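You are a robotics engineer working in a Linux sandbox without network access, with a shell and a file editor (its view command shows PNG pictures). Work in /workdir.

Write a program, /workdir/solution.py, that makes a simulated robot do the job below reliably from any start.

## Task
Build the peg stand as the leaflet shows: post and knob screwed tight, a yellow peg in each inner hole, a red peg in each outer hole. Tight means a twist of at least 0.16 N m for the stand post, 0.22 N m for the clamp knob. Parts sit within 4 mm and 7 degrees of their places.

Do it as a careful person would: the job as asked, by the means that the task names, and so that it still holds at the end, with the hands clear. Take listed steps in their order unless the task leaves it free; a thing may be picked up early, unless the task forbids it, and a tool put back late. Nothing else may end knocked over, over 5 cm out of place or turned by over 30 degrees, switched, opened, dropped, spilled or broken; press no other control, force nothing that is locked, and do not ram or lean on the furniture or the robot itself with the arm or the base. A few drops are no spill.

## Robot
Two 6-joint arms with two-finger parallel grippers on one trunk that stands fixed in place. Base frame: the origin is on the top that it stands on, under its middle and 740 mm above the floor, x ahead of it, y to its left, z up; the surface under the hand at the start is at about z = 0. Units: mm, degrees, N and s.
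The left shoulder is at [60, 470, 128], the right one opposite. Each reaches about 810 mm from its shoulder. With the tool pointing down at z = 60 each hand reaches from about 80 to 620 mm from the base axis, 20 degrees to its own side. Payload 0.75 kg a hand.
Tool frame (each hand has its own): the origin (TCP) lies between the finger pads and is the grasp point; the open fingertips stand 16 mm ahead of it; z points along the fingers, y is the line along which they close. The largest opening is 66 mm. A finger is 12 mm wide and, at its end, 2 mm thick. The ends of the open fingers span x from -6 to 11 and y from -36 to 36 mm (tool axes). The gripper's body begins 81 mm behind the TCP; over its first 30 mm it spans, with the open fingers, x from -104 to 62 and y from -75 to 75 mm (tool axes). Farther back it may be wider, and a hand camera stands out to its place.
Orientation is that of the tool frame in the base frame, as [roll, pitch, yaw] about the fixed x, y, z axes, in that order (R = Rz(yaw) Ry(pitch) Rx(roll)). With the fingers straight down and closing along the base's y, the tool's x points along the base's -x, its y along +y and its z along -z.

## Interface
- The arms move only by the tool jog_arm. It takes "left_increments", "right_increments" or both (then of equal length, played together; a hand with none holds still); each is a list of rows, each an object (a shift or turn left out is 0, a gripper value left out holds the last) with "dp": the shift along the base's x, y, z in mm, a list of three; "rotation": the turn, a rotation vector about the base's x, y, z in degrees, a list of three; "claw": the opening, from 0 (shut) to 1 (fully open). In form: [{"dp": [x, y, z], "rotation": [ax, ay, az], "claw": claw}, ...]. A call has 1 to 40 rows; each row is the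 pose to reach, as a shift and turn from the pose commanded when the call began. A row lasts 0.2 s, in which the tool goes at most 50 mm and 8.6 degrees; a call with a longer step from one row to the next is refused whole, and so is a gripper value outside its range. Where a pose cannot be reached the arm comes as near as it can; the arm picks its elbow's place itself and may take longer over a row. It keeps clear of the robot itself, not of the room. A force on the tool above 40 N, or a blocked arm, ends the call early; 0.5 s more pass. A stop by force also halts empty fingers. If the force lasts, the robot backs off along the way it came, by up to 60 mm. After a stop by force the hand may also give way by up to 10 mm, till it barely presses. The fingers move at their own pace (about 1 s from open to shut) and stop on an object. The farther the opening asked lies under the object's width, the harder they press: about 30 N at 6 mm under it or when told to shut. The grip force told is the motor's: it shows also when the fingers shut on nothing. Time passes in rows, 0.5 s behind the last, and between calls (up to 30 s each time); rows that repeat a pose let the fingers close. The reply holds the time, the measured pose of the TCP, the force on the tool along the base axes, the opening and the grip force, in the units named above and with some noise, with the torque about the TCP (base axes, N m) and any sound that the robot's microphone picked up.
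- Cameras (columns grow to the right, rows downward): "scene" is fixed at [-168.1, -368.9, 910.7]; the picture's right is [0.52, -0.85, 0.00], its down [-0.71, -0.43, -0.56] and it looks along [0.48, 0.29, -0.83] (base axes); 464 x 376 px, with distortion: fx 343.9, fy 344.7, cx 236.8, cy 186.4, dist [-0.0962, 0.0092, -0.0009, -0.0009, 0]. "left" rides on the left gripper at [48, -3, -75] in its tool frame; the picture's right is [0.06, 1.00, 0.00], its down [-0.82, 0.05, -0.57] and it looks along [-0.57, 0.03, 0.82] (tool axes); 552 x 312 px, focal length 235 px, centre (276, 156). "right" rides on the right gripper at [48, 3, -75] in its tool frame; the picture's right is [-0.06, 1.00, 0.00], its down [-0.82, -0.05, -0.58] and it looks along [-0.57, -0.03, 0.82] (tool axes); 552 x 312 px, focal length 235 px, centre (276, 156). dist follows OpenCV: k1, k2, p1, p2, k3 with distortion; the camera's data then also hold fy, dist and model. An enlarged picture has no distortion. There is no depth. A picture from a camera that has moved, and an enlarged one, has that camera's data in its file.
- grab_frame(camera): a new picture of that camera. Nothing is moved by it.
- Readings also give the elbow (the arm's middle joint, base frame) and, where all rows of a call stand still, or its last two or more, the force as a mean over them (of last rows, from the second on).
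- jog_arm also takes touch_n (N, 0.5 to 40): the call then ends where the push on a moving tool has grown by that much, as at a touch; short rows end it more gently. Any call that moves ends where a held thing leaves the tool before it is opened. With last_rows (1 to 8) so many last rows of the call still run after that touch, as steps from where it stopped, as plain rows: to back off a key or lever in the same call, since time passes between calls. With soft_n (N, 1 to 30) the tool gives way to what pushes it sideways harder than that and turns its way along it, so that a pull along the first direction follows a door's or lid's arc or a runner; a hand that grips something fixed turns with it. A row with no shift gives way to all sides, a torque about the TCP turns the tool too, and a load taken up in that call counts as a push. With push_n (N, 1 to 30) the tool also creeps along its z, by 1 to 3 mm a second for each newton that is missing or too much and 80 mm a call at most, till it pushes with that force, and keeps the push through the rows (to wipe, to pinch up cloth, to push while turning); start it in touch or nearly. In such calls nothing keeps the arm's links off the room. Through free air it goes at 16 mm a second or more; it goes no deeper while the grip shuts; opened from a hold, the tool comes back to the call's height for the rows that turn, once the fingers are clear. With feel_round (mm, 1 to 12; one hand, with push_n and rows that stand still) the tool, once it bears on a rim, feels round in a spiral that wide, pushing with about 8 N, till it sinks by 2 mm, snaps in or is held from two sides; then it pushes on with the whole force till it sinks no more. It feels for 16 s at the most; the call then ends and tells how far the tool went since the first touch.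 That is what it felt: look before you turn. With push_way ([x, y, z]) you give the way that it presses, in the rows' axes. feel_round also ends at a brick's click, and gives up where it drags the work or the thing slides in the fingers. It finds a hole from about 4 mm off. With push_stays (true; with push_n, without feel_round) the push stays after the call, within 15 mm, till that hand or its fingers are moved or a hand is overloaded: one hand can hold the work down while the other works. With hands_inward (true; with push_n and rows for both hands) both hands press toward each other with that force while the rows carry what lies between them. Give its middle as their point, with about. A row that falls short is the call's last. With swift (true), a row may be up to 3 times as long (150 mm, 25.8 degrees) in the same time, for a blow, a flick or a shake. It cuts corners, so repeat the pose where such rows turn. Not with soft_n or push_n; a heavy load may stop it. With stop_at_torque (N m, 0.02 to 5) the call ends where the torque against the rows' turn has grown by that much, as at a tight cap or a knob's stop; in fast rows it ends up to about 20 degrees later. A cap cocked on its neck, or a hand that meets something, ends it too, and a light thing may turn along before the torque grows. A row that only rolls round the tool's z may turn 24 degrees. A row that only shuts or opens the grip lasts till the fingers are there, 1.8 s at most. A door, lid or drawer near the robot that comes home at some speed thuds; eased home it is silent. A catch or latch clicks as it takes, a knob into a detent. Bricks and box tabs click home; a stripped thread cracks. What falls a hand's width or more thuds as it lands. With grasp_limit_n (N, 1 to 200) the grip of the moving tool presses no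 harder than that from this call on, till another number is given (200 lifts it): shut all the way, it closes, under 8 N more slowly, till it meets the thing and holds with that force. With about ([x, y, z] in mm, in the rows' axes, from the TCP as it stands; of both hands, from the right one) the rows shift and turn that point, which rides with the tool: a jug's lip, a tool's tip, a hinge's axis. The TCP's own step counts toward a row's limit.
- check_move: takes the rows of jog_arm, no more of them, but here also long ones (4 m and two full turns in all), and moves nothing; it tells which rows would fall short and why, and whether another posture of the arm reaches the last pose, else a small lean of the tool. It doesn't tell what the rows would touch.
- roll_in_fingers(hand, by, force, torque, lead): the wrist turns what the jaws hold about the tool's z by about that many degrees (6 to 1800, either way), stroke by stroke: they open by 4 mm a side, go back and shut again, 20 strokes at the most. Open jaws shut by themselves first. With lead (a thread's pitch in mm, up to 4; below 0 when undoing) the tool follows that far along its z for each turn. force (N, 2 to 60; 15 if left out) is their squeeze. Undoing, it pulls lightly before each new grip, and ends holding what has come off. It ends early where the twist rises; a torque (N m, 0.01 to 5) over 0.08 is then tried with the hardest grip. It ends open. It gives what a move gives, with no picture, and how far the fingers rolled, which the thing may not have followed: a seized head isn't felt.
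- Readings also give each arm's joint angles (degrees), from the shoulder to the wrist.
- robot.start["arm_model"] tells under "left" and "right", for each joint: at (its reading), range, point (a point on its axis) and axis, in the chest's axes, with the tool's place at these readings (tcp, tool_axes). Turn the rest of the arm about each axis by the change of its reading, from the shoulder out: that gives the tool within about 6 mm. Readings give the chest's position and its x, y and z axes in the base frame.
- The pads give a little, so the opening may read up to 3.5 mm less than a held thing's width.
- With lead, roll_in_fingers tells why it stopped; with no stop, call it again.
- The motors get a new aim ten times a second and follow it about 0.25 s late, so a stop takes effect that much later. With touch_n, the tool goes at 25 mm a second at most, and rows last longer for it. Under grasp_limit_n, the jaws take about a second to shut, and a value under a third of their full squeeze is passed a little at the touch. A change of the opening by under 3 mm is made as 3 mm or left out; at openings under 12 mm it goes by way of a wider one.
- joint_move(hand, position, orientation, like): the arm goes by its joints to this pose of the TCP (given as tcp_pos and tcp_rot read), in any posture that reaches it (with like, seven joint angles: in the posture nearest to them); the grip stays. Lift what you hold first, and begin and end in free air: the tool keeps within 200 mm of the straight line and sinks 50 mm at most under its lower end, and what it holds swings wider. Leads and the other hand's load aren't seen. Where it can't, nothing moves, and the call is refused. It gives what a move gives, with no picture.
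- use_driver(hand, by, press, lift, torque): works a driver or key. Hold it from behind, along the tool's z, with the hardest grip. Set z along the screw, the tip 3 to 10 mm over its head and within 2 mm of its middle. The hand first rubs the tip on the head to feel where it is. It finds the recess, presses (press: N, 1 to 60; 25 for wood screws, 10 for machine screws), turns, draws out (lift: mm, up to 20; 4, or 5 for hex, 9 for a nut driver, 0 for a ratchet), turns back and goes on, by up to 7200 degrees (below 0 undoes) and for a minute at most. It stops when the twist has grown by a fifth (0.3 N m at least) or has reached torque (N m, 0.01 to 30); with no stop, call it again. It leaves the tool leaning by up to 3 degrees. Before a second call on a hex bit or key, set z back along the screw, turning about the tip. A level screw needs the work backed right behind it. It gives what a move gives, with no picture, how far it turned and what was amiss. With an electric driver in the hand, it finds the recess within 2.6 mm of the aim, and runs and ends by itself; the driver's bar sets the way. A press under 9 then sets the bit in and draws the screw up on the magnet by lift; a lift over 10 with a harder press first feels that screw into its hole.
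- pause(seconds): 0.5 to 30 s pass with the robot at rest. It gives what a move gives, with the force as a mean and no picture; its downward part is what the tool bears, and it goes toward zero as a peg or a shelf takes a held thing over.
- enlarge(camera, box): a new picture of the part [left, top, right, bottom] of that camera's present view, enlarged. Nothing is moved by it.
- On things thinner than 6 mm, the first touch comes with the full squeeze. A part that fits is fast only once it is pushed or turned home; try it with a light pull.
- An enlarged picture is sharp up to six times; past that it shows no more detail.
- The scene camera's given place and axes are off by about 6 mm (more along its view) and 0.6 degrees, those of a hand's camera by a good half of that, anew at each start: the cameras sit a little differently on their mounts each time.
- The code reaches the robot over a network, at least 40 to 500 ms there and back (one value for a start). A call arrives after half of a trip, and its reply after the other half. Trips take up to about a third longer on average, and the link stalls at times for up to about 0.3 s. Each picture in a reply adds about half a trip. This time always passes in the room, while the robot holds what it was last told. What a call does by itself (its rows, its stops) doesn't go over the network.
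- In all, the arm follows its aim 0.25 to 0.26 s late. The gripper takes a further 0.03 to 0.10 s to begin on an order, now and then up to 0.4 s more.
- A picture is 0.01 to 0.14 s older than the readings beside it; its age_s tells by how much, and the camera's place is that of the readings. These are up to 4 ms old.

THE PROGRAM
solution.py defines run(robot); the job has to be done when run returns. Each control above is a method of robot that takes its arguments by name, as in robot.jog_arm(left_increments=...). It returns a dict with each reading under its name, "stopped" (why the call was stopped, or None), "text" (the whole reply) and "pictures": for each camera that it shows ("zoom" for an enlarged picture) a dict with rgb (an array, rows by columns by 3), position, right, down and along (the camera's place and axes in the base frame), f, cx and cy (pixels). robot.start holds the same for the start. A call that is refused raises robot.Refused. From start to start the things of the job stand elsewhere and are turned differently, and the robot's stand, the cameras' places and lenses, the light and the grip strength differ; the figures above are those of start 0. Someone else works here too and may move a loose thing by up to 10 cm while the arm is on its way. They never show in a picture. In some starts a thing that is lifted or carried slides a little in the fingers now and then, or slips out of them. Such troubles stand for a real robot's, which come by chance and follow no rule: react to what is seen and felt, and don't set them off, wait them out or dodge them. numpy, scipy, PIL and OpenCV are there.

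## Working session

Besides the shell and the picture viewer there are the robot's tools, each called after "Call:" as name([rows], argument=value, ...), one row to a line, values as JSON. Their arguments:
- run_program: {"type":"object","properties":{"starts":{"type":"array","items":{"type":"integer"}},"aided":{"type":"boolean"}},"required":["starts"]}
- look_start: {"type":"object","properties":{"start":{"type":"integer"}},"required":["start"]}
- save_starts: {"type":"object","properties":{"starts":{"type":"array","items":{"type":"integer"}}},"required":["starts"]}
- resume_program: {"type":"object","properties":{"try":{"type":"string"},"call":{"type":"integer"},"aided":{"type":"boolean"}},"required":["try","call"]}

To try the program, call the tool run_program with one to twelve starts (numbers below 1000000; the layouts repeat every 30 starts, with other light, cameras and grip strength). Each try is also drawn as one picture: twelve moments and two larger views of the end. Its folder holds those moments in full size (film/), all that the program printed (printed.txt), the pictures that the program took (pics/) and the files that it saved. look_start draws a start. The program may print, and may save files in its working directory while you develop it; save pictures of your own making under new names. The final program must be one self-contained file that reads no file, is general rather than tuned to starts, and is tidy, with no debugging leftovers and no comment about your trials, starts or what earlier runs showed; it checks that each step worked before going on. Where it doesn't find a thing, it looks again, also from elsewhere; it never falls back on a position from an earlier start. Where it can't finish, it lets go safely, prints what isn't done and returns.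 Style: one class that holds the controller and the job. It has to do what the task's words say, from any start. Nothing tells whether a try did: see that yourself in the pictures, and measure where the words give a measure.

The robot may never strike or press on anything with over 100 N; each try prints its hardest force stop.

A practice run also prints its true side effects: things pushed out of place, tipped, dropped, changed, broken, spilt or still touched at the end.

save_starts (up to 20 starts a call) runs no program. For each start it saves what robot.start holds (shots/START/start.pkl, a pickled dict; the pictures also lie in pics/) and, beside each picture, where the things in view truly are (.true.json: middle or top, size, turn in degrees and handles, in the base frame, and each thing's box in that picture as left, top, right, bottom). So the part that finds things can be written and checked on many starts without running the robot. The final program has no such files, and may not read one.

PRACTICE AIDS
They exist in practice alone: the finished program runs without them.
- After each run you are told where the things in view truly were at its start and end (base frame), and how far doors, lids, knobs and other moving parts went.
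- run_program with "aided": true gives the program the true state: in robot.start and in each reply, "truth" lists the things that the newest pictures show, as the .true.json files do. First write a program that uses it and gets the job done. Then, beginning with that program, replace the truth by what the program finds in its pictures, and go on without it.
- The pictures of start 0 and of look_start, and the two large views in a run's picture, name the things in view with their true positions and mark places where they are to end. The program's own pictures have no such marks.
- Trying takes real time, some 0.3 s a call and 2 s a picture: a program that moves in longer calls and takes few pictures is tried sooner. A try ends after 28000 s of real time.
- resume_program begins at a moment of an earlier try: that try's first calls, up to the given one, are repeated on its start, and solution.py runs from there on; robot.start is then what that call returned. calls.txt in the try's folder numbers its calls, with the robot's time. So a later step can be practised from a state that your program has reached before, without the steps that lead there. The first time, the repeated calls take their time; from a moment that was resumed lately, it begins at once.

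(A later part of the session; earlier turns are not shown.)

View /workdir/v/m1.png

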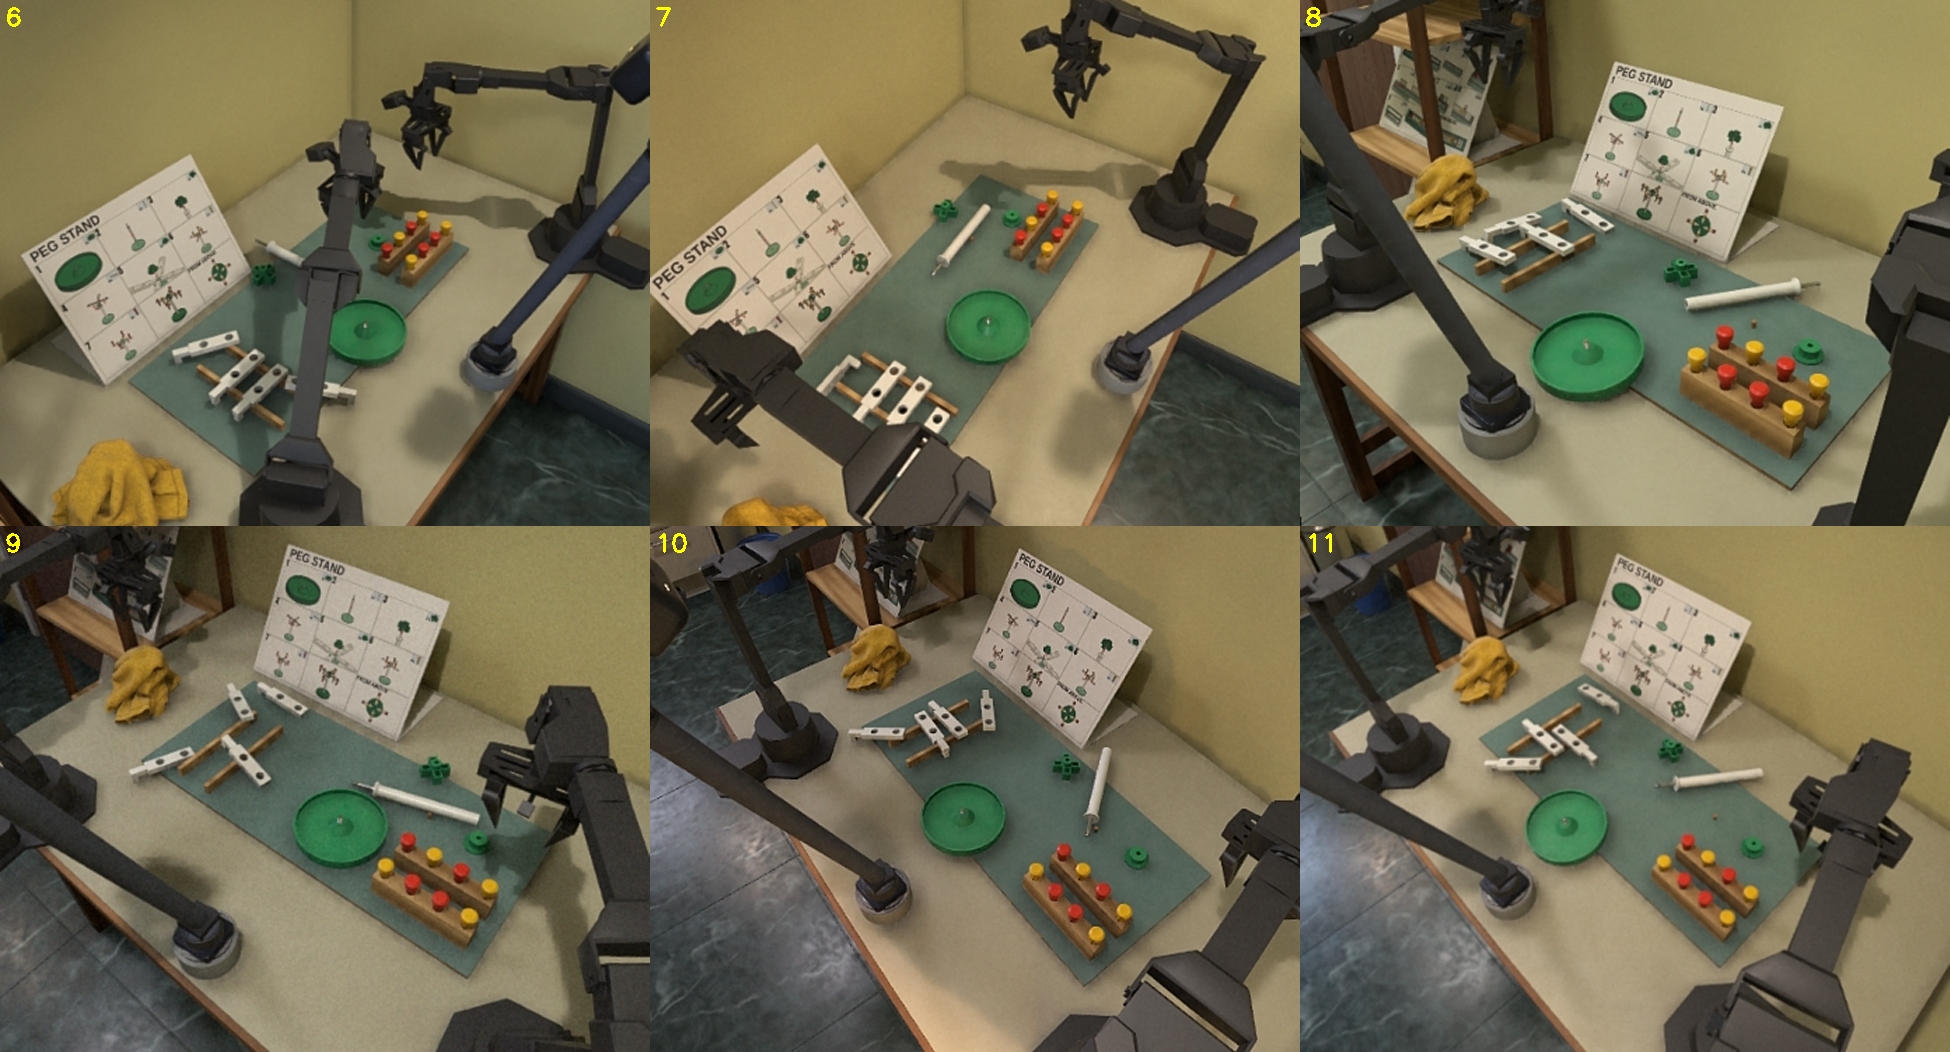

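View /workdir/v/m2.png

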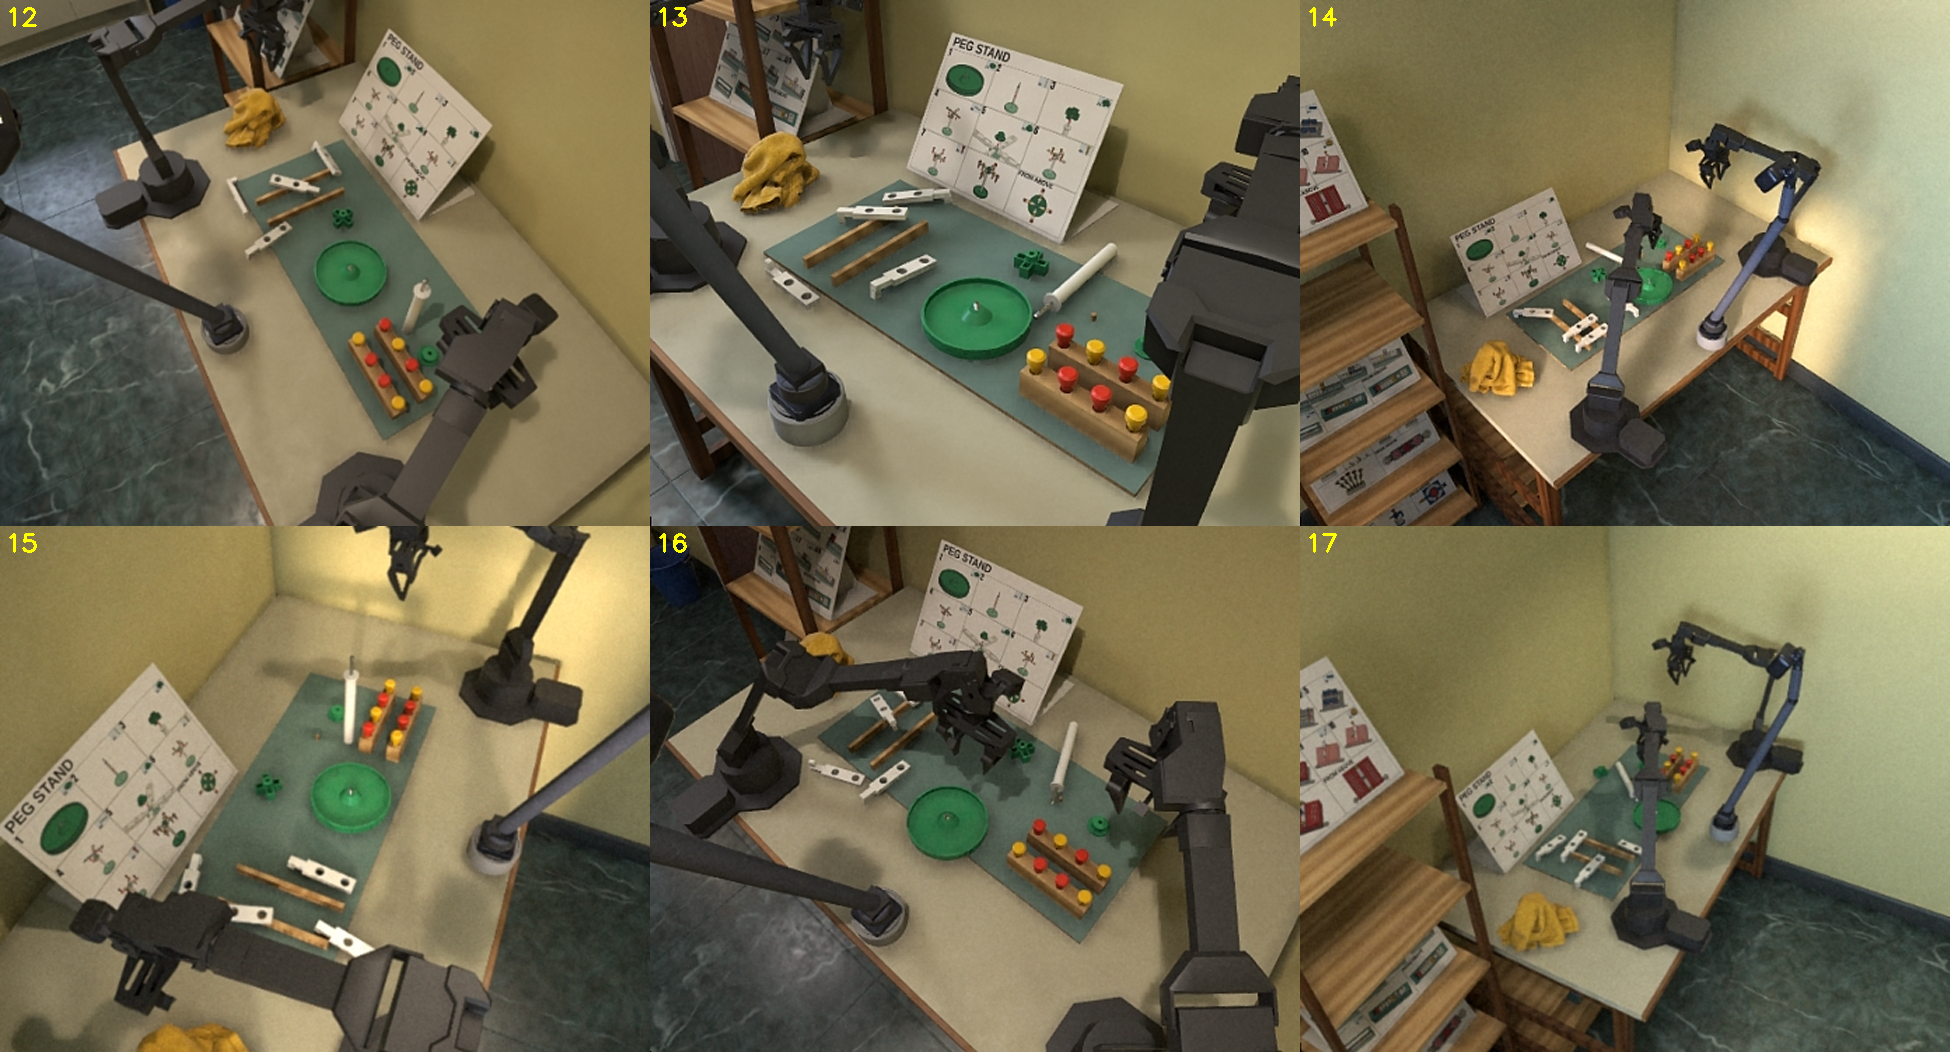

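View /workdir/v/m3.png

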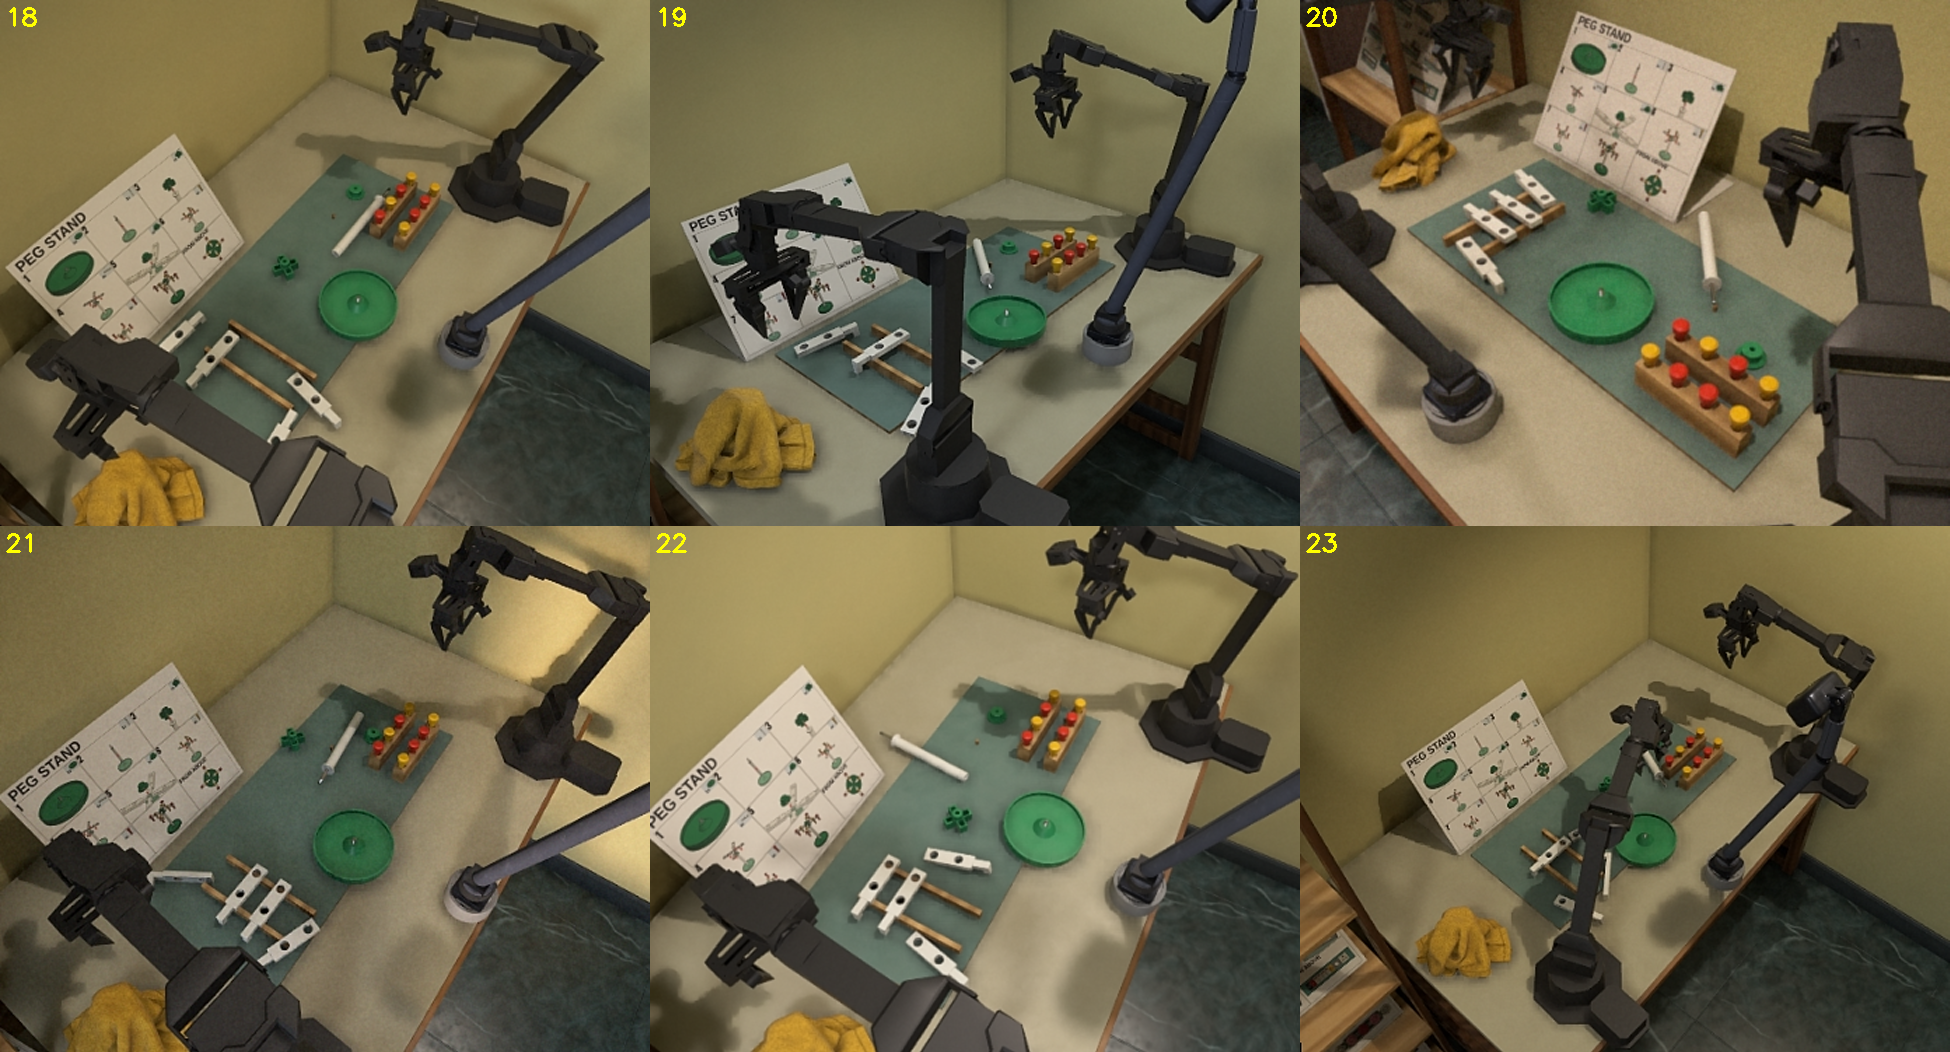

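View /workdir/v/m4.png

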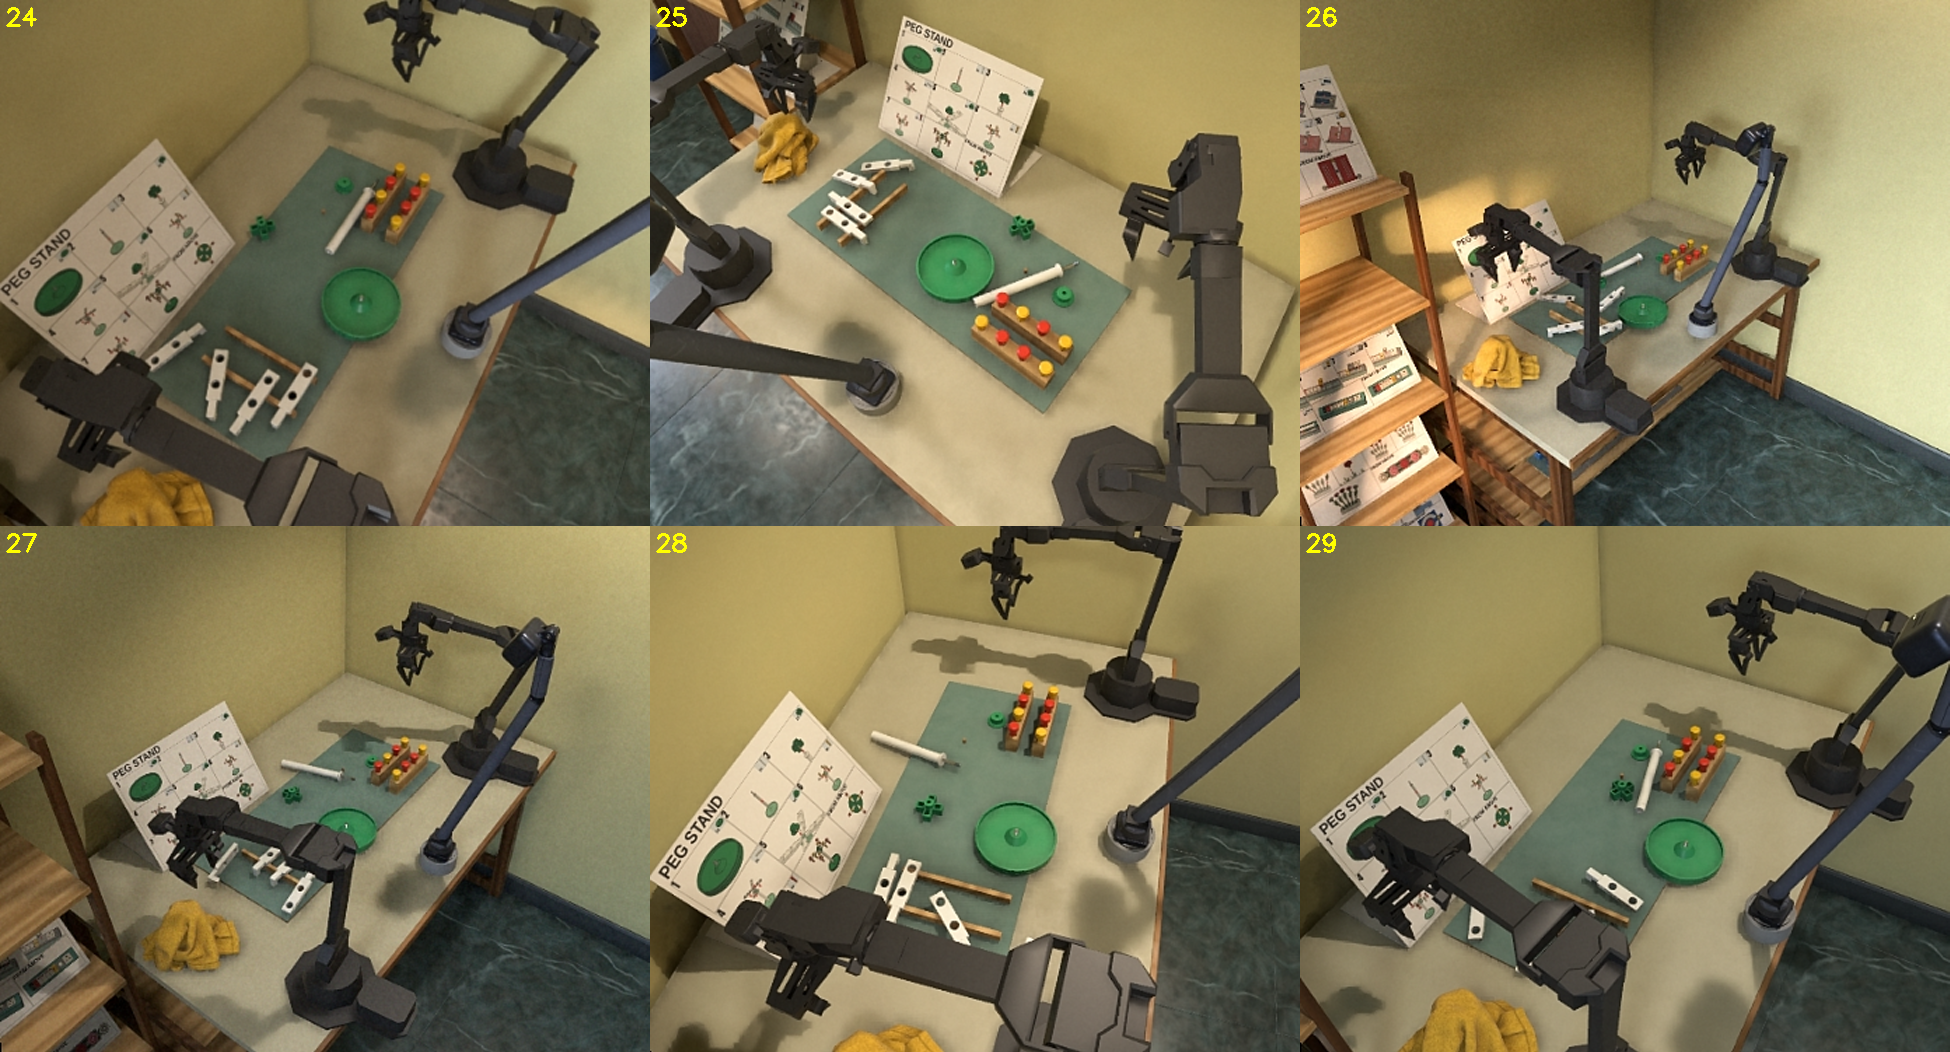

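```bash
cd /workdir; python - <<'E'
import json
for s in (28,29):
    for c in ['scene','left','right']:
        for t in json.load(open(f'shots/{s}/pics/000_{c}.true.json'))['things']:
            if 'hanging' not in t['name']: print(s,c,t)
E
```

```text
28 scene {'name': 'weighted foot', 'centre': [228.0, 65.0, 28.0], 'size': [170.0, 170.0, 40.0], 'yaw': -18.0, 'tilt': 0, 'foot_top_z': [8.0, 48.0], 'box': [232, 196, 291, 250]}
28 scene {'name': 'arm hub', 'centre': [425.0, 48.0, 25.0], 'size': [58.0, 58.0, 34.0], 'yaw': -83.0, 'tilt': 0, 'foot_top_z': [8.0, 42.0], 'box': [190, 192, 210, 211]}
28 scene {'name': 'peg arm', 'centre': [288.0, 288.0, 27.0], 'size': [133.0, 27.0, 30.0], 'yaw': -42.0, 'tilt': 5, 'foot_top_z': [7.0, 46.0], 'box': [200, 260, 229, 299]}
28 scene {'name': 'peg arm', 'centre': [444.0, 248.0, 15.0], 'size': [133.0, 27.0, 30.0], 'yaw': 92.0, 'tilt': 8, 'foot_top_z': [-10.0, 39.0], 'box': [160, 233, 178, 270]}
28 scene {'name': 'peg arm', 'centre': [401.0, 255.0, 27.0], 'size': [133.0, 27.0, 30.0], 'yaw': -89.0, 'tilt': 0, 'foot_top_z': [12.0, 42.0], 'box': [169, 238, 194, 284]}
28 scene {'name': 'stand post', 'centre': [517.0, -100.0, 19.0], 'size': [32.0, 32.0, 246.0], 'yaw': -83.0, 'tilt': 87, 'foot_top_z': [-7.0, 45.0], 'box': [158, 146, 222, 172]}
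28 scene {'name': 'clamp knob', 'centre': [359.0, -260.0, 18.0], 'size': [48.0, 46.0, 20.0], 'yaw': 155.0, 'tilt': 0, 'foot_top_z': [8.0, 28.0], 'box': [241, 133, 255, 144]}
28 scene {'name': 'yellow t-shirt', 'centre': [327.0, 570.0, 32.0], 'corners': [[210.0, 522.0, 8.0], [283.0, 471.0, 2.0], [426.0, 642.0, 3.0], [377.0, 672.0, 4.0]], 'top_z': 111.0, 'own_corners': [[322.0, 649.0, 1.0], [331.0, 577.0, 1.0], [229.0, 520.0, 1.0], [404.0, 626.0, 1.0]], 'lies_open': 0.2, 'neck': [305.0, 486.0, 5.0], 'box': [123, 354, 216, 390]}
28 left {'name': 'weighted foot', 'centre': [228.0, 65.0, 28.0], 'size': [170.0, 170.0, 40.0], 'yaw': -18.0, 'tilt': 0, 'foot_top_z': [8.0, 48.0]}
28 left {'name': 'arm hub', 'centre': [425.0, 48.0, 25.0], 'size': [58.0, 58.0, 34.0], 'yaw': -83.0, 'tilt': 0, 'foot_top_z': [8.0, 42.0]}
28 left {'name': 'peg arm', 'centre': [288.0, 288.0, 27.0], 'size': [133.0, 27.0, 30.0], 'yaw': -42.0, 'tilt': 5, 'foot_top_z': [7.0, 46.0]}
28 left {'name': 'peg arm', 'centre': [444.0, 248.0, 15.0], 'size': [133.0, 27.0, 30.0], 'yaw': 92.0, 'tilt': 8, 'foot_top_z': [-10.0, 39.0], 'box': [1, 83, 143, 116]}
28 left {'name': 'peg arm', 'centre': [401.0, 255.0, 27.0], 'size': [133.0, 27.0, 30.0], 'yaw': -89.0, 'tilt': 0, 'foot_top_z': [12.0, 42.0], 'box': [0, 47, 133, 79]}
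28 left {'name': 'stand post', 'centre': [517.0, -100.0, 19.0], 'size': [32.0, 32.0, 246.0], 'yaw': -83.0, 'tilt': 87, 'foot_top_z': [-7.0, 45.0]}
28 left {'name': 'clamp knob', 'centre': [359.0, -260.0, 18.0], 'size': [48.0, 46.0, 20.0], 'yaw': 155.0, 'tilt': 0, 'foot_top_z': [8.0, 28.0]}
28 left {'name': 'yellow t-shirt', 'centre': [327.0, 570.0, 32.0], 'corners': [[210.0, 522.0, 8.0], [283.0, 471.0, 2.0], [426.0, 642.0, 3.0], [377.0, 672.0, 4.0]], 'top_z': 111.0, 'own_corners': [[322.0, 649.0, 1.0], [331.0, 577.0, 1.0], [229.0, 520.0, 1.0], [404.0, 626.0, 1.0]], 'lies_open': 0.2, 'neck': [305.0, 486.0, 5.0], 'box': [303, 0, 494, 81]}
28 right {'name': 'weighted foot', 'centre': [228.0, 65.0, 28.0], 'size': [170.0, 170.0, 40.0], 'yaw': -18.0, 'tilt': 0, 'foot_top_z': [8.0, 48.0]}
28 right {'name': 'arm hub', 'centre': [425.0, 48.0, 25.0], 'size': [58.0, 58.0, 34.0], 'yaw': -83.0, 'tilt': 0, 'foot_top_z': [8.0, 42.0]}
28 right {'name': 'peg arm', 'centre': [288.0, 288.0, 27.0], 'size': [133.0, 27.0, 30.0], 'yaw': -42.0, 'tilt': 5, 'foot_top_z': [7.0, 46.0]}
28 right {'name': 'peg arm', 'centre': [444.0, 248.0, 15.0], 'size': [133.0, 27.0, 30.0], 'yaw': 92.0, 'tilt': 8, 'foot_top_z': [-10.0, 39.0]}
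28 right {'name': 'peg arm', 'centre': [401.0, 255.0, 27.0], 'size': [133.0, 27.0, 30.0], 'yaw': -89.0, 'tilt': 0, 'foot_top_z': [12.0, 42.0]}
28 right {'name': 'stand post', 'centre': [517.0, -100.0, 19.0], 'size': [32.0, 32.0, 246.0], 'yaw': -83.0, 'tilt': 87, 'foot_top_z': [-7.0, 45.0], 'box': [545, 130, 552, 139]}
28 right {'name': 'clamp knob', 'centre': [359.0, -260.0, 18.0], 'size': [48.0, 46.0, 20.0], 'yaw': 155.0, 'tilt': 0, 'foot_top_z': [8.0, 28.0], 'box': [458, 0, 515, 25]}
28 right {'name': 'yellow t-shirt', 'centre': [327.0, 570.0, 32.0], 'corners': [[210.0, 522.0, 8.0], [283.0, 471.0, 2.0], [426.0, 642.0, 3.0], [377.0, 672.0, 4.0]], 'top_z': 111.0, 'own_corners': [[322.0, 649.0, 1.0], [331.0, 577.0, 1.0], [229.0, 520.0, 1.0], [404.0, 626.0, 1.0]], 'lies_open': 0.2, 'neck': [305.0, 486.0, 5.0]}
29 scene {'name': 'weighted foot', 'centre': [228.0, -56.0, 28.0], 'size': [170.0, 170.0, 40.0], 'yaw': -90.0, 'tilt': 6, 'foot_top_z': [-1.0, 57.0], 'box': [246, 208, 303, 257]}
29 scene {'name': 'arm hub', 'centre': [446.0, -129.0, 25.0], 'size': [58.0, 58.0, 34.0], 'yaw': 72.0, 'tilt': 0, 'foot_top_z': [8.0, 42.0], 'box': [221, 181, 239, 198]}
29 scene {'name': 'peg arm', 'centre': [350.0, 304.0, 18.0], 'size': [133.0, 27.0, 30.0], 'yaw': 116.0, 'tilt': 13, 'foot_top_z': [-11.0, 48.0]}
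29 scene {'name': 'peg arm', 'centre': [293.0, 118.0, 15.0], 'size': [133.0, 27.0, 30.0], 'yaw': 178.0, 'tilt': 8, 'foot_top_z': [-10.0, 39.0], 'box': [204, 244, 245, 276]}
29 scene {'name': 'peg arm', 'centre': [483.0, 312.0, 15.0], 'size': [133.0, 27.0, 30.0], 'yaw': 127.0, 'tilt': 8, 'foot_top_z': [-10.0, 39.0], 'box': [120, 271, 132, 297]}
29 scene {'name': 'stand post', 'centre': [422.0, -212.0, 22.0], 'size': [32.0, 32.0, 246.0], 'yaw': -162.0, 'tilt': 88, 'foot_top_z': [-2.0, 46.0], 'box': [239, 153, 259, 205]}
29 scene {'name': 'clamp knob', 'centre': [491.0, -272.0, 18.0], 'size': [48.0, 46.0, 20.0], 'yaw': -82.0, 'tilt': 0, 'foot_top_z': [8.0, 28.0], 'box': [236, 156, 250, 168]}
29 scene {'name': 'yellow t-shirt', 'centre': [309.0, 527.0, 32.0], 'corners': [[198.0, 466.0, 8.0], [277.0, 424.0, 2.0], [399.0, 610.0, 3.0], [347.0, 634.0, 4.0]], 'top_z': 111.0, 'own_corners': [[295.0, 606.0, 1.0], [312.0, 535.0, 1.0], [217.0, 467.0, 1.0], [379.0, 591.0, 1.0]], 'lies_open': 0.2, 'neck': [296.0, 441.0, 5.0], 'box': [67, 329, 170, 385]}
29 left {'name': 'weighted foot', 'centre': [228.0, -56.0, 28.0], 'size': [170.0, 170.0, 40.0], 'yaw': -90.0, 'tilt': 6, 'foot_top_z': [-1.0, 57.0]}
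29 left {'name': 'arm hub', 'centre': [446.0, -129.0, 25.0], 'size': [58.0, 58.0, 34.0], 'yaw': 72.0, 'tilt': 0, 'foot_top_z': [8.0, 42.0]}
29 left {'name': 'peg arm', 'centre': [350.0, 304.0, 18.0], 'size': [133.0, 27.0, 30.0], 'yaw': 116.0, 'tilt': 13, 'foot_top_z': [-11.0, 48.0], 'box': [39, 0, 90, 9]}
29 left {'name': 'peg arm', 'centre': [293.0, 118.0, 15.0], 'size': [133.0, 27.0, 30.0], 'yaw': 178.0, 'tilt': 8, 'foot_top_z': [-10.0, 39.0]}
29 left {'name': 'peg arm', 'centre': [483.0, 312.0, 15.0], 'size': [133.0, 27.0, 30.0], 'yaw': 127.0, 'tilt': 8, 'foot_top_z': [-10.0, 39.0], 'box': [106, 62, 191, 122]}
29 left {'name': 'stand post', 'centre': [422.0, -212.0, 22.0], 'size': [32.0, 32.0, 246.0], 'yaw': -162.0, 'tilt': 88, 'foot_top_z': [-2.0, 46.0]}
29 left {'name': 'clamp knob', 'centre': [491.0, -272.0, 18.0], 'size': [48.0, 46.0, 20.0], 'yaw': -82.0, 'tilt': 0, 'foot_top_z': [8.0, 28.0]}
29 left {'name': 'yellow t-shirt', 'centre': [309.0, 527.0, 32.0], 'corners': [[198.0, 466.0, 8.0], [277.0, 424.0, 2.0], [399.0, 610.0, 3.0], [347.0, 634.0, 4.0]], 'top_z': 111.0, 'own_corners': [[295.0, 606.0, 1.0], [312.0, 535.0, 1.0], [217.0, 467.0, 1.0], [379.0, 591.0, 1.0]], 'lies_open': 0.2, 'neck': [296.0, 441.0, 5.0], 'box': [276, 0, 416, 52]}
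29 right {'name': 'weighted foot', 'centre': [228.0, -56.0, 28.0], 'size': [170.0, 170.0, 40.0], 'yaw': -90.0, 'tilt': 6, 'foot_top_z': [-1.0, 57.0]}
29 right {'name': 'arm hub', 'centre': [446.0, -129.0, 25.0], 'size': [58.0, 58.0, 34.0], 'yaw': 72.0, 'tilt': 0, 'foot_top_z': [8.0, 42.0], 'box': [506, 105, 552, 131]}
29 right {'name': 'peg arm', 'centre': [350.0, 304.0, 18.0], 'size': [133.0, 27.0, 30.0], 'yaw': 116.0, 'tilt': 13, 'foot_top_z': [-11.0, 48.0]}
29 right {'name': 'peg arm', 'centre': [293.0, 118.0, 15.0], 'size': [133.0, 27.0, 30.0], 'yaw': 178.0, 'tilt': 8, 'foot_top_z': [-10.0, 39.0]}
29 right {'name': 'peg arm', 'centre': [483.0, 312.0, 15.0], 'size': [133.0, 27.0, 30.0], 'yaw': 127.0, 'tilt': 8, 'foot_top_z': [-10.0, 39.0]}
29 right {'name': 'stand post', 'centre': [422.0, -212.0, 22.0], 'size': [32.0, 32.0, 246.0], 'yaw': -162.0, 'tilt': 88, 'foot_top_z': [-2.0, 46.0], 'box': [381, 79, 552, 155]}
29 right {'name': 'clamp knob', 'centre': [491.0, -272.0, 18.0], 'size': [48.0, 46.0, 20.0], 'yaw': -82.0, 'tilt': 0, 'foot_top_z': [8.0, 28.0]}
29 right {'name': 'yellow t-shirt', 'centre': [309.0, 527.0, 32.0], 'corners': [[198.0, 466.0, 8.0], [277.0, 424.0, 2.0], [399.0, 610.0, 3.0], [347.0, 634.0, 4.0]], 'top_z': 111.0, 'own_corners': [[295.0, 606.0, 1.0], [312.0, 535.0, 1.0], [217.0, 467.0, 1.0], [379.0, 591.0, 1.0]], 'lies_open': 0.2, 'neck': [296.0, 441.0, 5.0]}
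```

```bash
cd /workdir; cat > dev.py <<'E'
import numpy as np, pickle, math
from scipy.spatial.transform import Rotation as Rot
def rv(v): return Rot.from_rotvec(np.radians(v)).as_matrix()
def vr(R): return np.degrees(Rot.from_matrix(R).as_rotvec())
def tool(az,tilt=0,roll=0):
    return rv([0,0,az])@rv([0,-tilt,0])@np.diag([-1.,1,-1])@rv([0,0,roll])
SH={'left':np.array([60,470,128.]),'right':np.array([60,-470,128.])}
def azim(h,p): return math.degrees(math.atan2(p[1]-SH[h][1],p[0]-SH[h][0]))
class Dev:
    def __init__(s,robot):
        s.r=robot; s.last=robot.start; s.log=[]
    def call(s,name,**k):
        r=getattr(s.r,name)(**k)
        if 'left_tcp_pos' in r: s.last=r
        s.log.append((name,k,r))
        return r
    def pose(s,h):
        return np.array(s.last[h+'_tcp_pos']),Rot.from_euler('xyz',s.last[h+'_tcp_rot'],degrees=True).as_matrix()
    def shift(s,h,dp,dr=(0,0,0),n=None,claw=None,hold=0,**k):
        dp=np.array(dp,float);dr=np.array(dr,float)
        n=n or max(1,int(max(np.linalg.norm(dp)/30,np.linalg.norm(dr)/7))+1)
        rows=[dict(dp=list(dp*i/n),rotation=list(dr*i/n)) for i in range(1,n+1)]
        rows+=[dict(rows[-1])]*hold
        if claw is not None:
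            for r in rows: r['claw']=claw
        return s.call('jog_arm',**{h+'_increments':rows},**k)
    def go(s,h,p,R,it=2,verb=True,**k):
        for i in range(it):
            p0,R0=s.pose(h)
            r=s.shift(h,np.array(p)-p0,vr(R@R0.T),**k)
            p1,R1=s.pose(h)
            if verb: print(h,'go',i,'err',(p1-p).round(1),vr(R1@R.T).round(1),'F',r[h+'_force'],r['stopped'],r['time_s'])
        return r
    def save(s,f='log.pkl'):
        pickle.dump((s.r.start,s.log),open(f,'wb'))
E
cat > solution.py <<'E'
import sys; sys.path.insert(0,'/workdir')
from dev import *
def run(robot):
    d=Dev(robot)
    r=d.shift('right',[0,0,-20]); print(r['text']); print(r.keys(), r['pictures'].keys())
    def look(h,p,az,tilt,dist,boxes=([126,0,426,170],)):
        R=tool(az,tilt)
        ray=R@np.array([-0.3,0,0.954])
        tcp=np.array(p)-ray*dist-R@np.array([48,0,-75])
        d.go(h,tcp,R,it=3)
        r=d.call('grab_frame',camera=h)
        for b in boxes: r=d.call('enlarge',camera=h,box=list(b))
        return r
    r=look('right',[381,-296,20],28,0,160); print(r['text'],r.keys())
    d.shift('right',[0,0,60])
    look('right',[485,-194,30],33,0,170)
    d.shift('right',[0,0,60])
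    look('right',[485,-194,30],0,25,190)
    d.shift('right',[0,0,60])
    look('right',[420,-165,20],110,0,250,boxes=([0,0,276,156],[276,0,552,156]))
    d.shift('right',[0,0,60])
    look('right',[235,-275,80],50,0,200)
    d.shift('right',[0,0,60])
    look('right',[201,-35,30],72,0,260)
    look('left',[311,236,40],-6,0,170,boxes=([76,0,476,226],))
    d.shift('left',[0,0,60])
    look('left',[205,163,20],-143,20,190,boxes=([76,0,476,226],))
    d.save()
E
```

```text
(no output)
```

Call:
run_program(starts=[0], aided=true)

```text
start 0: the program ran to its end; ended at 63 s after 48 calls; force stops 0; side effects: none; picture: runs/004_start0/film.png
truly, at the start (base frame, mm): weighted foot middle [201.0, -35.0, 28.0], turned 25.0 degrees; arm hub middle [485.0, -194.0, 25.0], turned 166.0 degrees; peg arm middle [205.0, 163.0, 10.0], turned -53.0 degrees; yellow hanging peg middle [211.0, -197.0, 46.0], turned -96.0 degrees; red hanging peg middle [200.0, -296.0, 46.0], turned -96.0 degrees; peg arm middle [311.0, 236.0, 27.0], turned -96.0 degrees; yellow hanging peg middle [270.0, -254.0, 46.0], turned -96.0 degrees; red hanging peg middle [206.0, -246.0, 46.0], turned -96.0 degrees; peg arm middle [370.0, 230.0, 27.0], turned -96.0 degrees; yellow hanging peg middle [259.0, -353.0, 46.0], turned -96.0 degrees; red hanging peg middle [276.0, -204.0, 46.0], turned -96.0 degrees; peg arm middle [431.0, 296.0, 17.0], turned 85.0 degrees; yellow hanging peg middle [194.0, -346.0, 46.0], turned -96.0 degrees; red hanging peg middle [265.0, -303.0, 46.0], turned -96.0 degrees; stand post middle [412.0, -165.0, 22.0], turned -158.0 degrees; clamp knob middle [381.0, -296.0, 18.0], turned -96.0 degrees
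truly, at the end (base frame, mm): weighted foot middle [201.0, -35.0, 28.0], turned 25.0 degrees; arm hub middle [485.0, -194.0, 25.0], turned 166.0 degrees; peg arm middle [205.0, 163.0, 10.0], turned -53.0 degrees; yellow hanging peg middle [211.0, -197.0, 46.0], turned -96.0 degrees; red hanging peg middle [200.0, -296.0, 46.0], turned -96.0 degrees; peg arm middle [311.0, 236.0, 27.0], turned -96.0 degrees; red hanging peg middle [206.0, -246.0, 46.0], turned -96.0 degrees; peg arm middle [370.0, 230.0, 27.0], turned -96.0 degrees; red hanging peg middle [276.0, -204.0, 46.0], turned -96.0 degrees; peg arm middle [431.0, 296.0, 17.0], turned 85.0 degrees; yellow hanging peg middle [194.0, -346.0, 46.0], turned -96.0 degrees; stand post middle [412.0, -165.0, 22.0], turned -158.0 degrees; peg stand board middle [352.0, -21.0, 27.0], turned -96.0 degrees; yellow t-shirt middle [387.0, 560.0, 32.0], its own corners (two of the hem, then the upper outer ends) [[390.0, 639.0, 1.0], [391.0, 566.0, 1.0], [284.0, 521.0, 1.0], [469.0, 606.0, 1.0]], the middle of its top edge [355.0, 478.0, 5.0], 20% lying open; peg stand leaflet middle [660.0, 183.0, 133.0], turned -96.0 degrees
0, 0.0], [0.0, 1.0, 0.0], [0.0, 0.0, 1.0]]
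dict_keys(['stopped', 'text', 'time_s', 'left_tcp_pos', 'left_tcp_rot', 'left_force', 'left_wrist_torque', 'left_gripper_width', 'left_gripper_force', 'left_joint angles', 'left_elbow', 'right_tcp_pos', 'right_tcp_rot', 'right_force', 'right_wrist_torque', 'right_gripper_width', 'right_gripper_force', 'right_joint angles', 'right_elbow', "right joints allow a turn about the tool's z of", 'chest position', 'chest axes', 'truth', 'pictures']) dict_keys([])
right go 0 err [-3.3 -4.9  1.9] [ 0.5 -0.4 -0.9] F [1.5, -0.1, 2.6] None 3.2
right go 1 err [-4.  -0.4 -4.2] [-0.3  0.6  0.3] F [-6.8, -3.6, -1.5] None 4.5
right go 2 err [-1.   1.5 -0.8] [0.1 0.  0.5] F [-6.6, -2.5, -0.9] None 5.6
1.84 times; it has an f, cx and cy of its own dict_keys(['stopped', 'text', '1.84 times; it has an f, cx and cy of its own', 'truth', 'pictures'])
right go 0 err [-0.5 -2.2  3.6] [ 0.4 -0.4 -0.6] F [-8.5, -6.7, -2.2] None 10.2
right go 1 err [ 2.  -0.3  0.5] [ 0.1 -0.  -0.3] F [-8.6, -5.6, -0.2] None 11.3
right go 2 err [1.4 1.6 0.4] [-0.1 -0.4  0.3] F [0.5, 0.4, -0.1] None 12.5
right go 0 err [-0.3  2.8 -4.3] [-1.4  0.1  0.7] F [7.5, 6.6, -0.1] None 17.4
right go 1 err [-2.1  2.7  0.7] [-0.1 -0.3  0.5] F [6.8, 7.0, -1.1] None 18.5
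right go 2 err [-0.8 -0.6 -0.1] [-0.1 -0.1 -0.1] F [1.5, 2.8, -1.5] None 19.6
right go 0 err [ 4.  -5.  11.2] [ 0.4  3.2 -1.6] F [-8.7, -6.0, -5.0] None 26.6
right go 1 err [ 2.8  2.6 -8. ] [-0.1  0.7  0.1] F [9.9, 8.2, 2.2] None 27.8
right go 2 err [ 0.5 -0.   0.6] [0.1 0.  0.1] F [8.9, 5.8, 0.2] None 28.9
right go 0 err [ 0.6 -0.8  2.3] [-1.5 -0.4  0.4] F [5.2, 4.0, 2.8] None 34.9
right go 1 err [-1.6  0.7  0.5] [-0.4 -0.3  0.2] F [3.3, 4.8, 2.2] None 36.0
right go 2 err [-1.3  1.2  0.2] [ 0.3  0.  -0.3] F [0.5, 2.2, 0.5] None 37.2
right go 0 err [ 1.5 -2.2  2.8] [ 0.1  0.2 -0.7] F [-2.6, -8.0, -3.0] None 42.5
right go 1 err [1.3 0.3 0.8] [0.1 0.1 0. ] F [-2.0, -6.0, -0.9] None 43.6
right go 2 err [1.2 1.7 0.8] [ 0.5 -0.2  0.1] F [1.1, 1.4, 3.4] None 44.7
left go 0 err [-0.8 -0.4  4.5] [ 0.2 -0.8  0.1] F [0.1, -0.9, 2.9] None 49.0
left go 1 err [-1.6 -1.3 -0.6] [ 0.2 -0.1  0.1] F [-0.9, -0.8, 3.5] None 50.1
left go 2 err [-0.1  0.4 -0.7] [ 0.   0.1 -0.1] F [-0.4, -1.0, 1.6] None 51.2
left go 0 err [1.5 2.2 5.9] [1.3 2.8 0.3] F [-4.8, 6.1, -0.8] None 58.9
left go 1 err [ 2.9 -3.3 -0.8] [ 0.1  0.5 -0.5] F [5.5, -4.6, -0.1] None 60.0
left go 2 err [-0.1  0.3 -0.2] [-0.3 -0.2 -0.4] F [5.8, -4.5, 0.1] None 61.1
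```

```bash
cd /workdir; head -30 runs/004_start0/printed.txt | cut -c1-200; ls runs/004_start0 runs/004_start0/pics | tr '\n' ' '; cat > mt.py <<'E'
import sys,cv2,numpy as np
def mont(ims,out,cols=3,scale=1.0,labels=None):
    ims=[cv2.resize(i,None,fx=scale,fy=scale,interpolation=cv2.INTER_CUBIC if scale>1 else cv2.INTER_AREA) if scale!=1 else i.copy() for i in ims]
    if labels:
        for i,l in zip(ims,labels): cv2.putText(i,str(l),(3,13),0,0.45,(0,255,255),1,cv2.LINE_AA)
    H=max(i.shape[0] for i in ims);W=max(i.shape[1] for i in ims)
    cols=min(cols,len(ims))
    rows=(len(ims)+cols-1)//cols
    m=np.zeros((rows*H,cols*W,3),np.uint8)
    for k,i in enumerate(ims): m[k//cols*H:k//cols*H+i.shape[0],k%cols*W:k%cols*W+i.shape[1]]=i
    cv2.imwrite(out,m)
if __name__=='__main__':
    out,cols,scale=sys.argv[1],int(sys.argv[2]),float(sys.argv[3])
    fs=sys.argv[4:]
    mont([cv2.imread(f) for f in fs],out,cols,scale,[f.split('/')[-1][:-4] for f in fs])
E
python mt.py v/a.png 3 1.1 runs/004_start0/pics/*zoom.png; python - <<'E'
import pickle
st,log=pickle.load(open('/workdir/runs/004_start0/log.pkl','rb'))
print([t for t in log[-1][2]['truth'] if 'board' in t['name'] or 'leaf' in t['name']]); print(log[-2][2].keys(), log[-2][2]['text']); print({t['name'] for l in log for t in l[2]['truth']})
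E
```

```text
time_s: 0.9
left_tcp_pos: [396.4, 471.7, 293.0]
left_tcp_rot: [-179.9, -1.1, 179.9]
left_force: [-1.6, 0.4, -0.5]
left_wrist_torque: [-0.07, 0.02, 0.0]
left_gripper_width: 66.0
left_gripper_force: 0.0
left_joint angles: [-0.3, -2.4, 0.0, 80.4, 0.1, 103.2, -0.4]
left_elbow: [106.9, 470.0, 430.1]
right_tcp_pos: [349.7, -396.3, 278.2]
right_tcp_rot: [-179.7, -1.3, -179.9]
right_force: [7.5, 3.0, 4.3]
right_wrist_torque: [0.03, 0.09, 0.01]
right_gripper_width: 66.0
right_gripper_force: 0.1
right_joint angles: [14.2, -9.9, 0.0, 91.5, 0.1, 99.8, 14.1]
right_elbow: [67.0, -467.9, 434.0]
right joints allow a turn about the tool's z of: [160.0, -180.0]
chest position: [0.2, 0.0, 128.0]
chest axes: [[1.0, 0.0, 0.0], [0.0, 1.0, 0.0], [0.0, 0.0, 1.0]]
dict_keys(['stopped', 'text', 'time_s', 'left_tcp_pos', 'left_tcp_rot', 'left_force', 'left_wrist_torque', 'left_gripper_width', 'left_gripper_force', 'left_joint angles', 'left_elbow', 'right_tcp_pos
right go 0 err [-3.3 -4.9  1.9] [ 0.5 -0.4 -0.9] F [1.5, -0.1, 2.6] None 3.2
right go 1 err [-4.  -0.4 -4.2] [-0.3  0.6  0.3] F [-6.8, -3.6, -1.5] None 4.5
right go 2 err [-1.   1.5 -0.8] [0.1 0.  0.5] F [-6.6, -2.5, -0.9] None 5.6
1.84 times; it has an f, cx and cy of its own dict_keys(['stopped', 'text', '1.84 times; it has an f, cx and cy of its own', 'truth', 'pictures'])
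right go 0 err [-0.5 -2.2  3.6] [ 0.4 -0.4 -0.6] F [-8.5, -6.7, -2.2] None 10.2
right go 1 err [ 2.  -0.3  0.5] [ 0.1 -0.  -0.3] F [-8.6, -5.6, -0.2] None 11.3
right go 2 err [1.4 1.6 0.4] [-0.1 -0.4  0.3] F [0.5, 0.4, -0.1] None 12.5
right go 0 err [-0.3  2.8 -4.3] [-1.4  0.1  0.7] F [7.5, 6.6, -0.1] None 17.4
right go 1 err [-2.1  2.7  0.7] [-0.1 -0.3  0.5] F [6.8, 7.0, -1.1] None 18.5
runs/004_start0: calls.txt film film.png log.pkl pics printed.txt solution.py  runs/004_start0/pics: 000_left.json 000_left.png 000_right.json 000_right.png 000_scene.json 000_scene.png 006_right.json 006_right.png 007_zoom.json 007_zoom.png 013_right.json 013_right.png 014_zoom.json 014_zoom.png 020_right.json 020_right.png 021_zoom.json 021_zoom.png 027_right.json 027_right.png 028_zoom.json 028_zoom.png 029_zoom.json 029_zoom.png 036_right.json 036_right.png 037_zoom.json 037_zoom.png 043_right.json 043_right.png 044_zoom.json 044_zoom.png 049_left.json 049_left.png 050_zoom.json 050_zoom.png 056_left.json 056_left.png 057_zoom.json 057_zoom.png []
dict_keys(['stopped', 'text', 'taken', 'truth', 'pictures']) taken
{'peg arm', 'red hanging peg', 'yellow hanging peg', 'clamp knob', 'arm hub', 'weighted foot', 'stand post'}
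```

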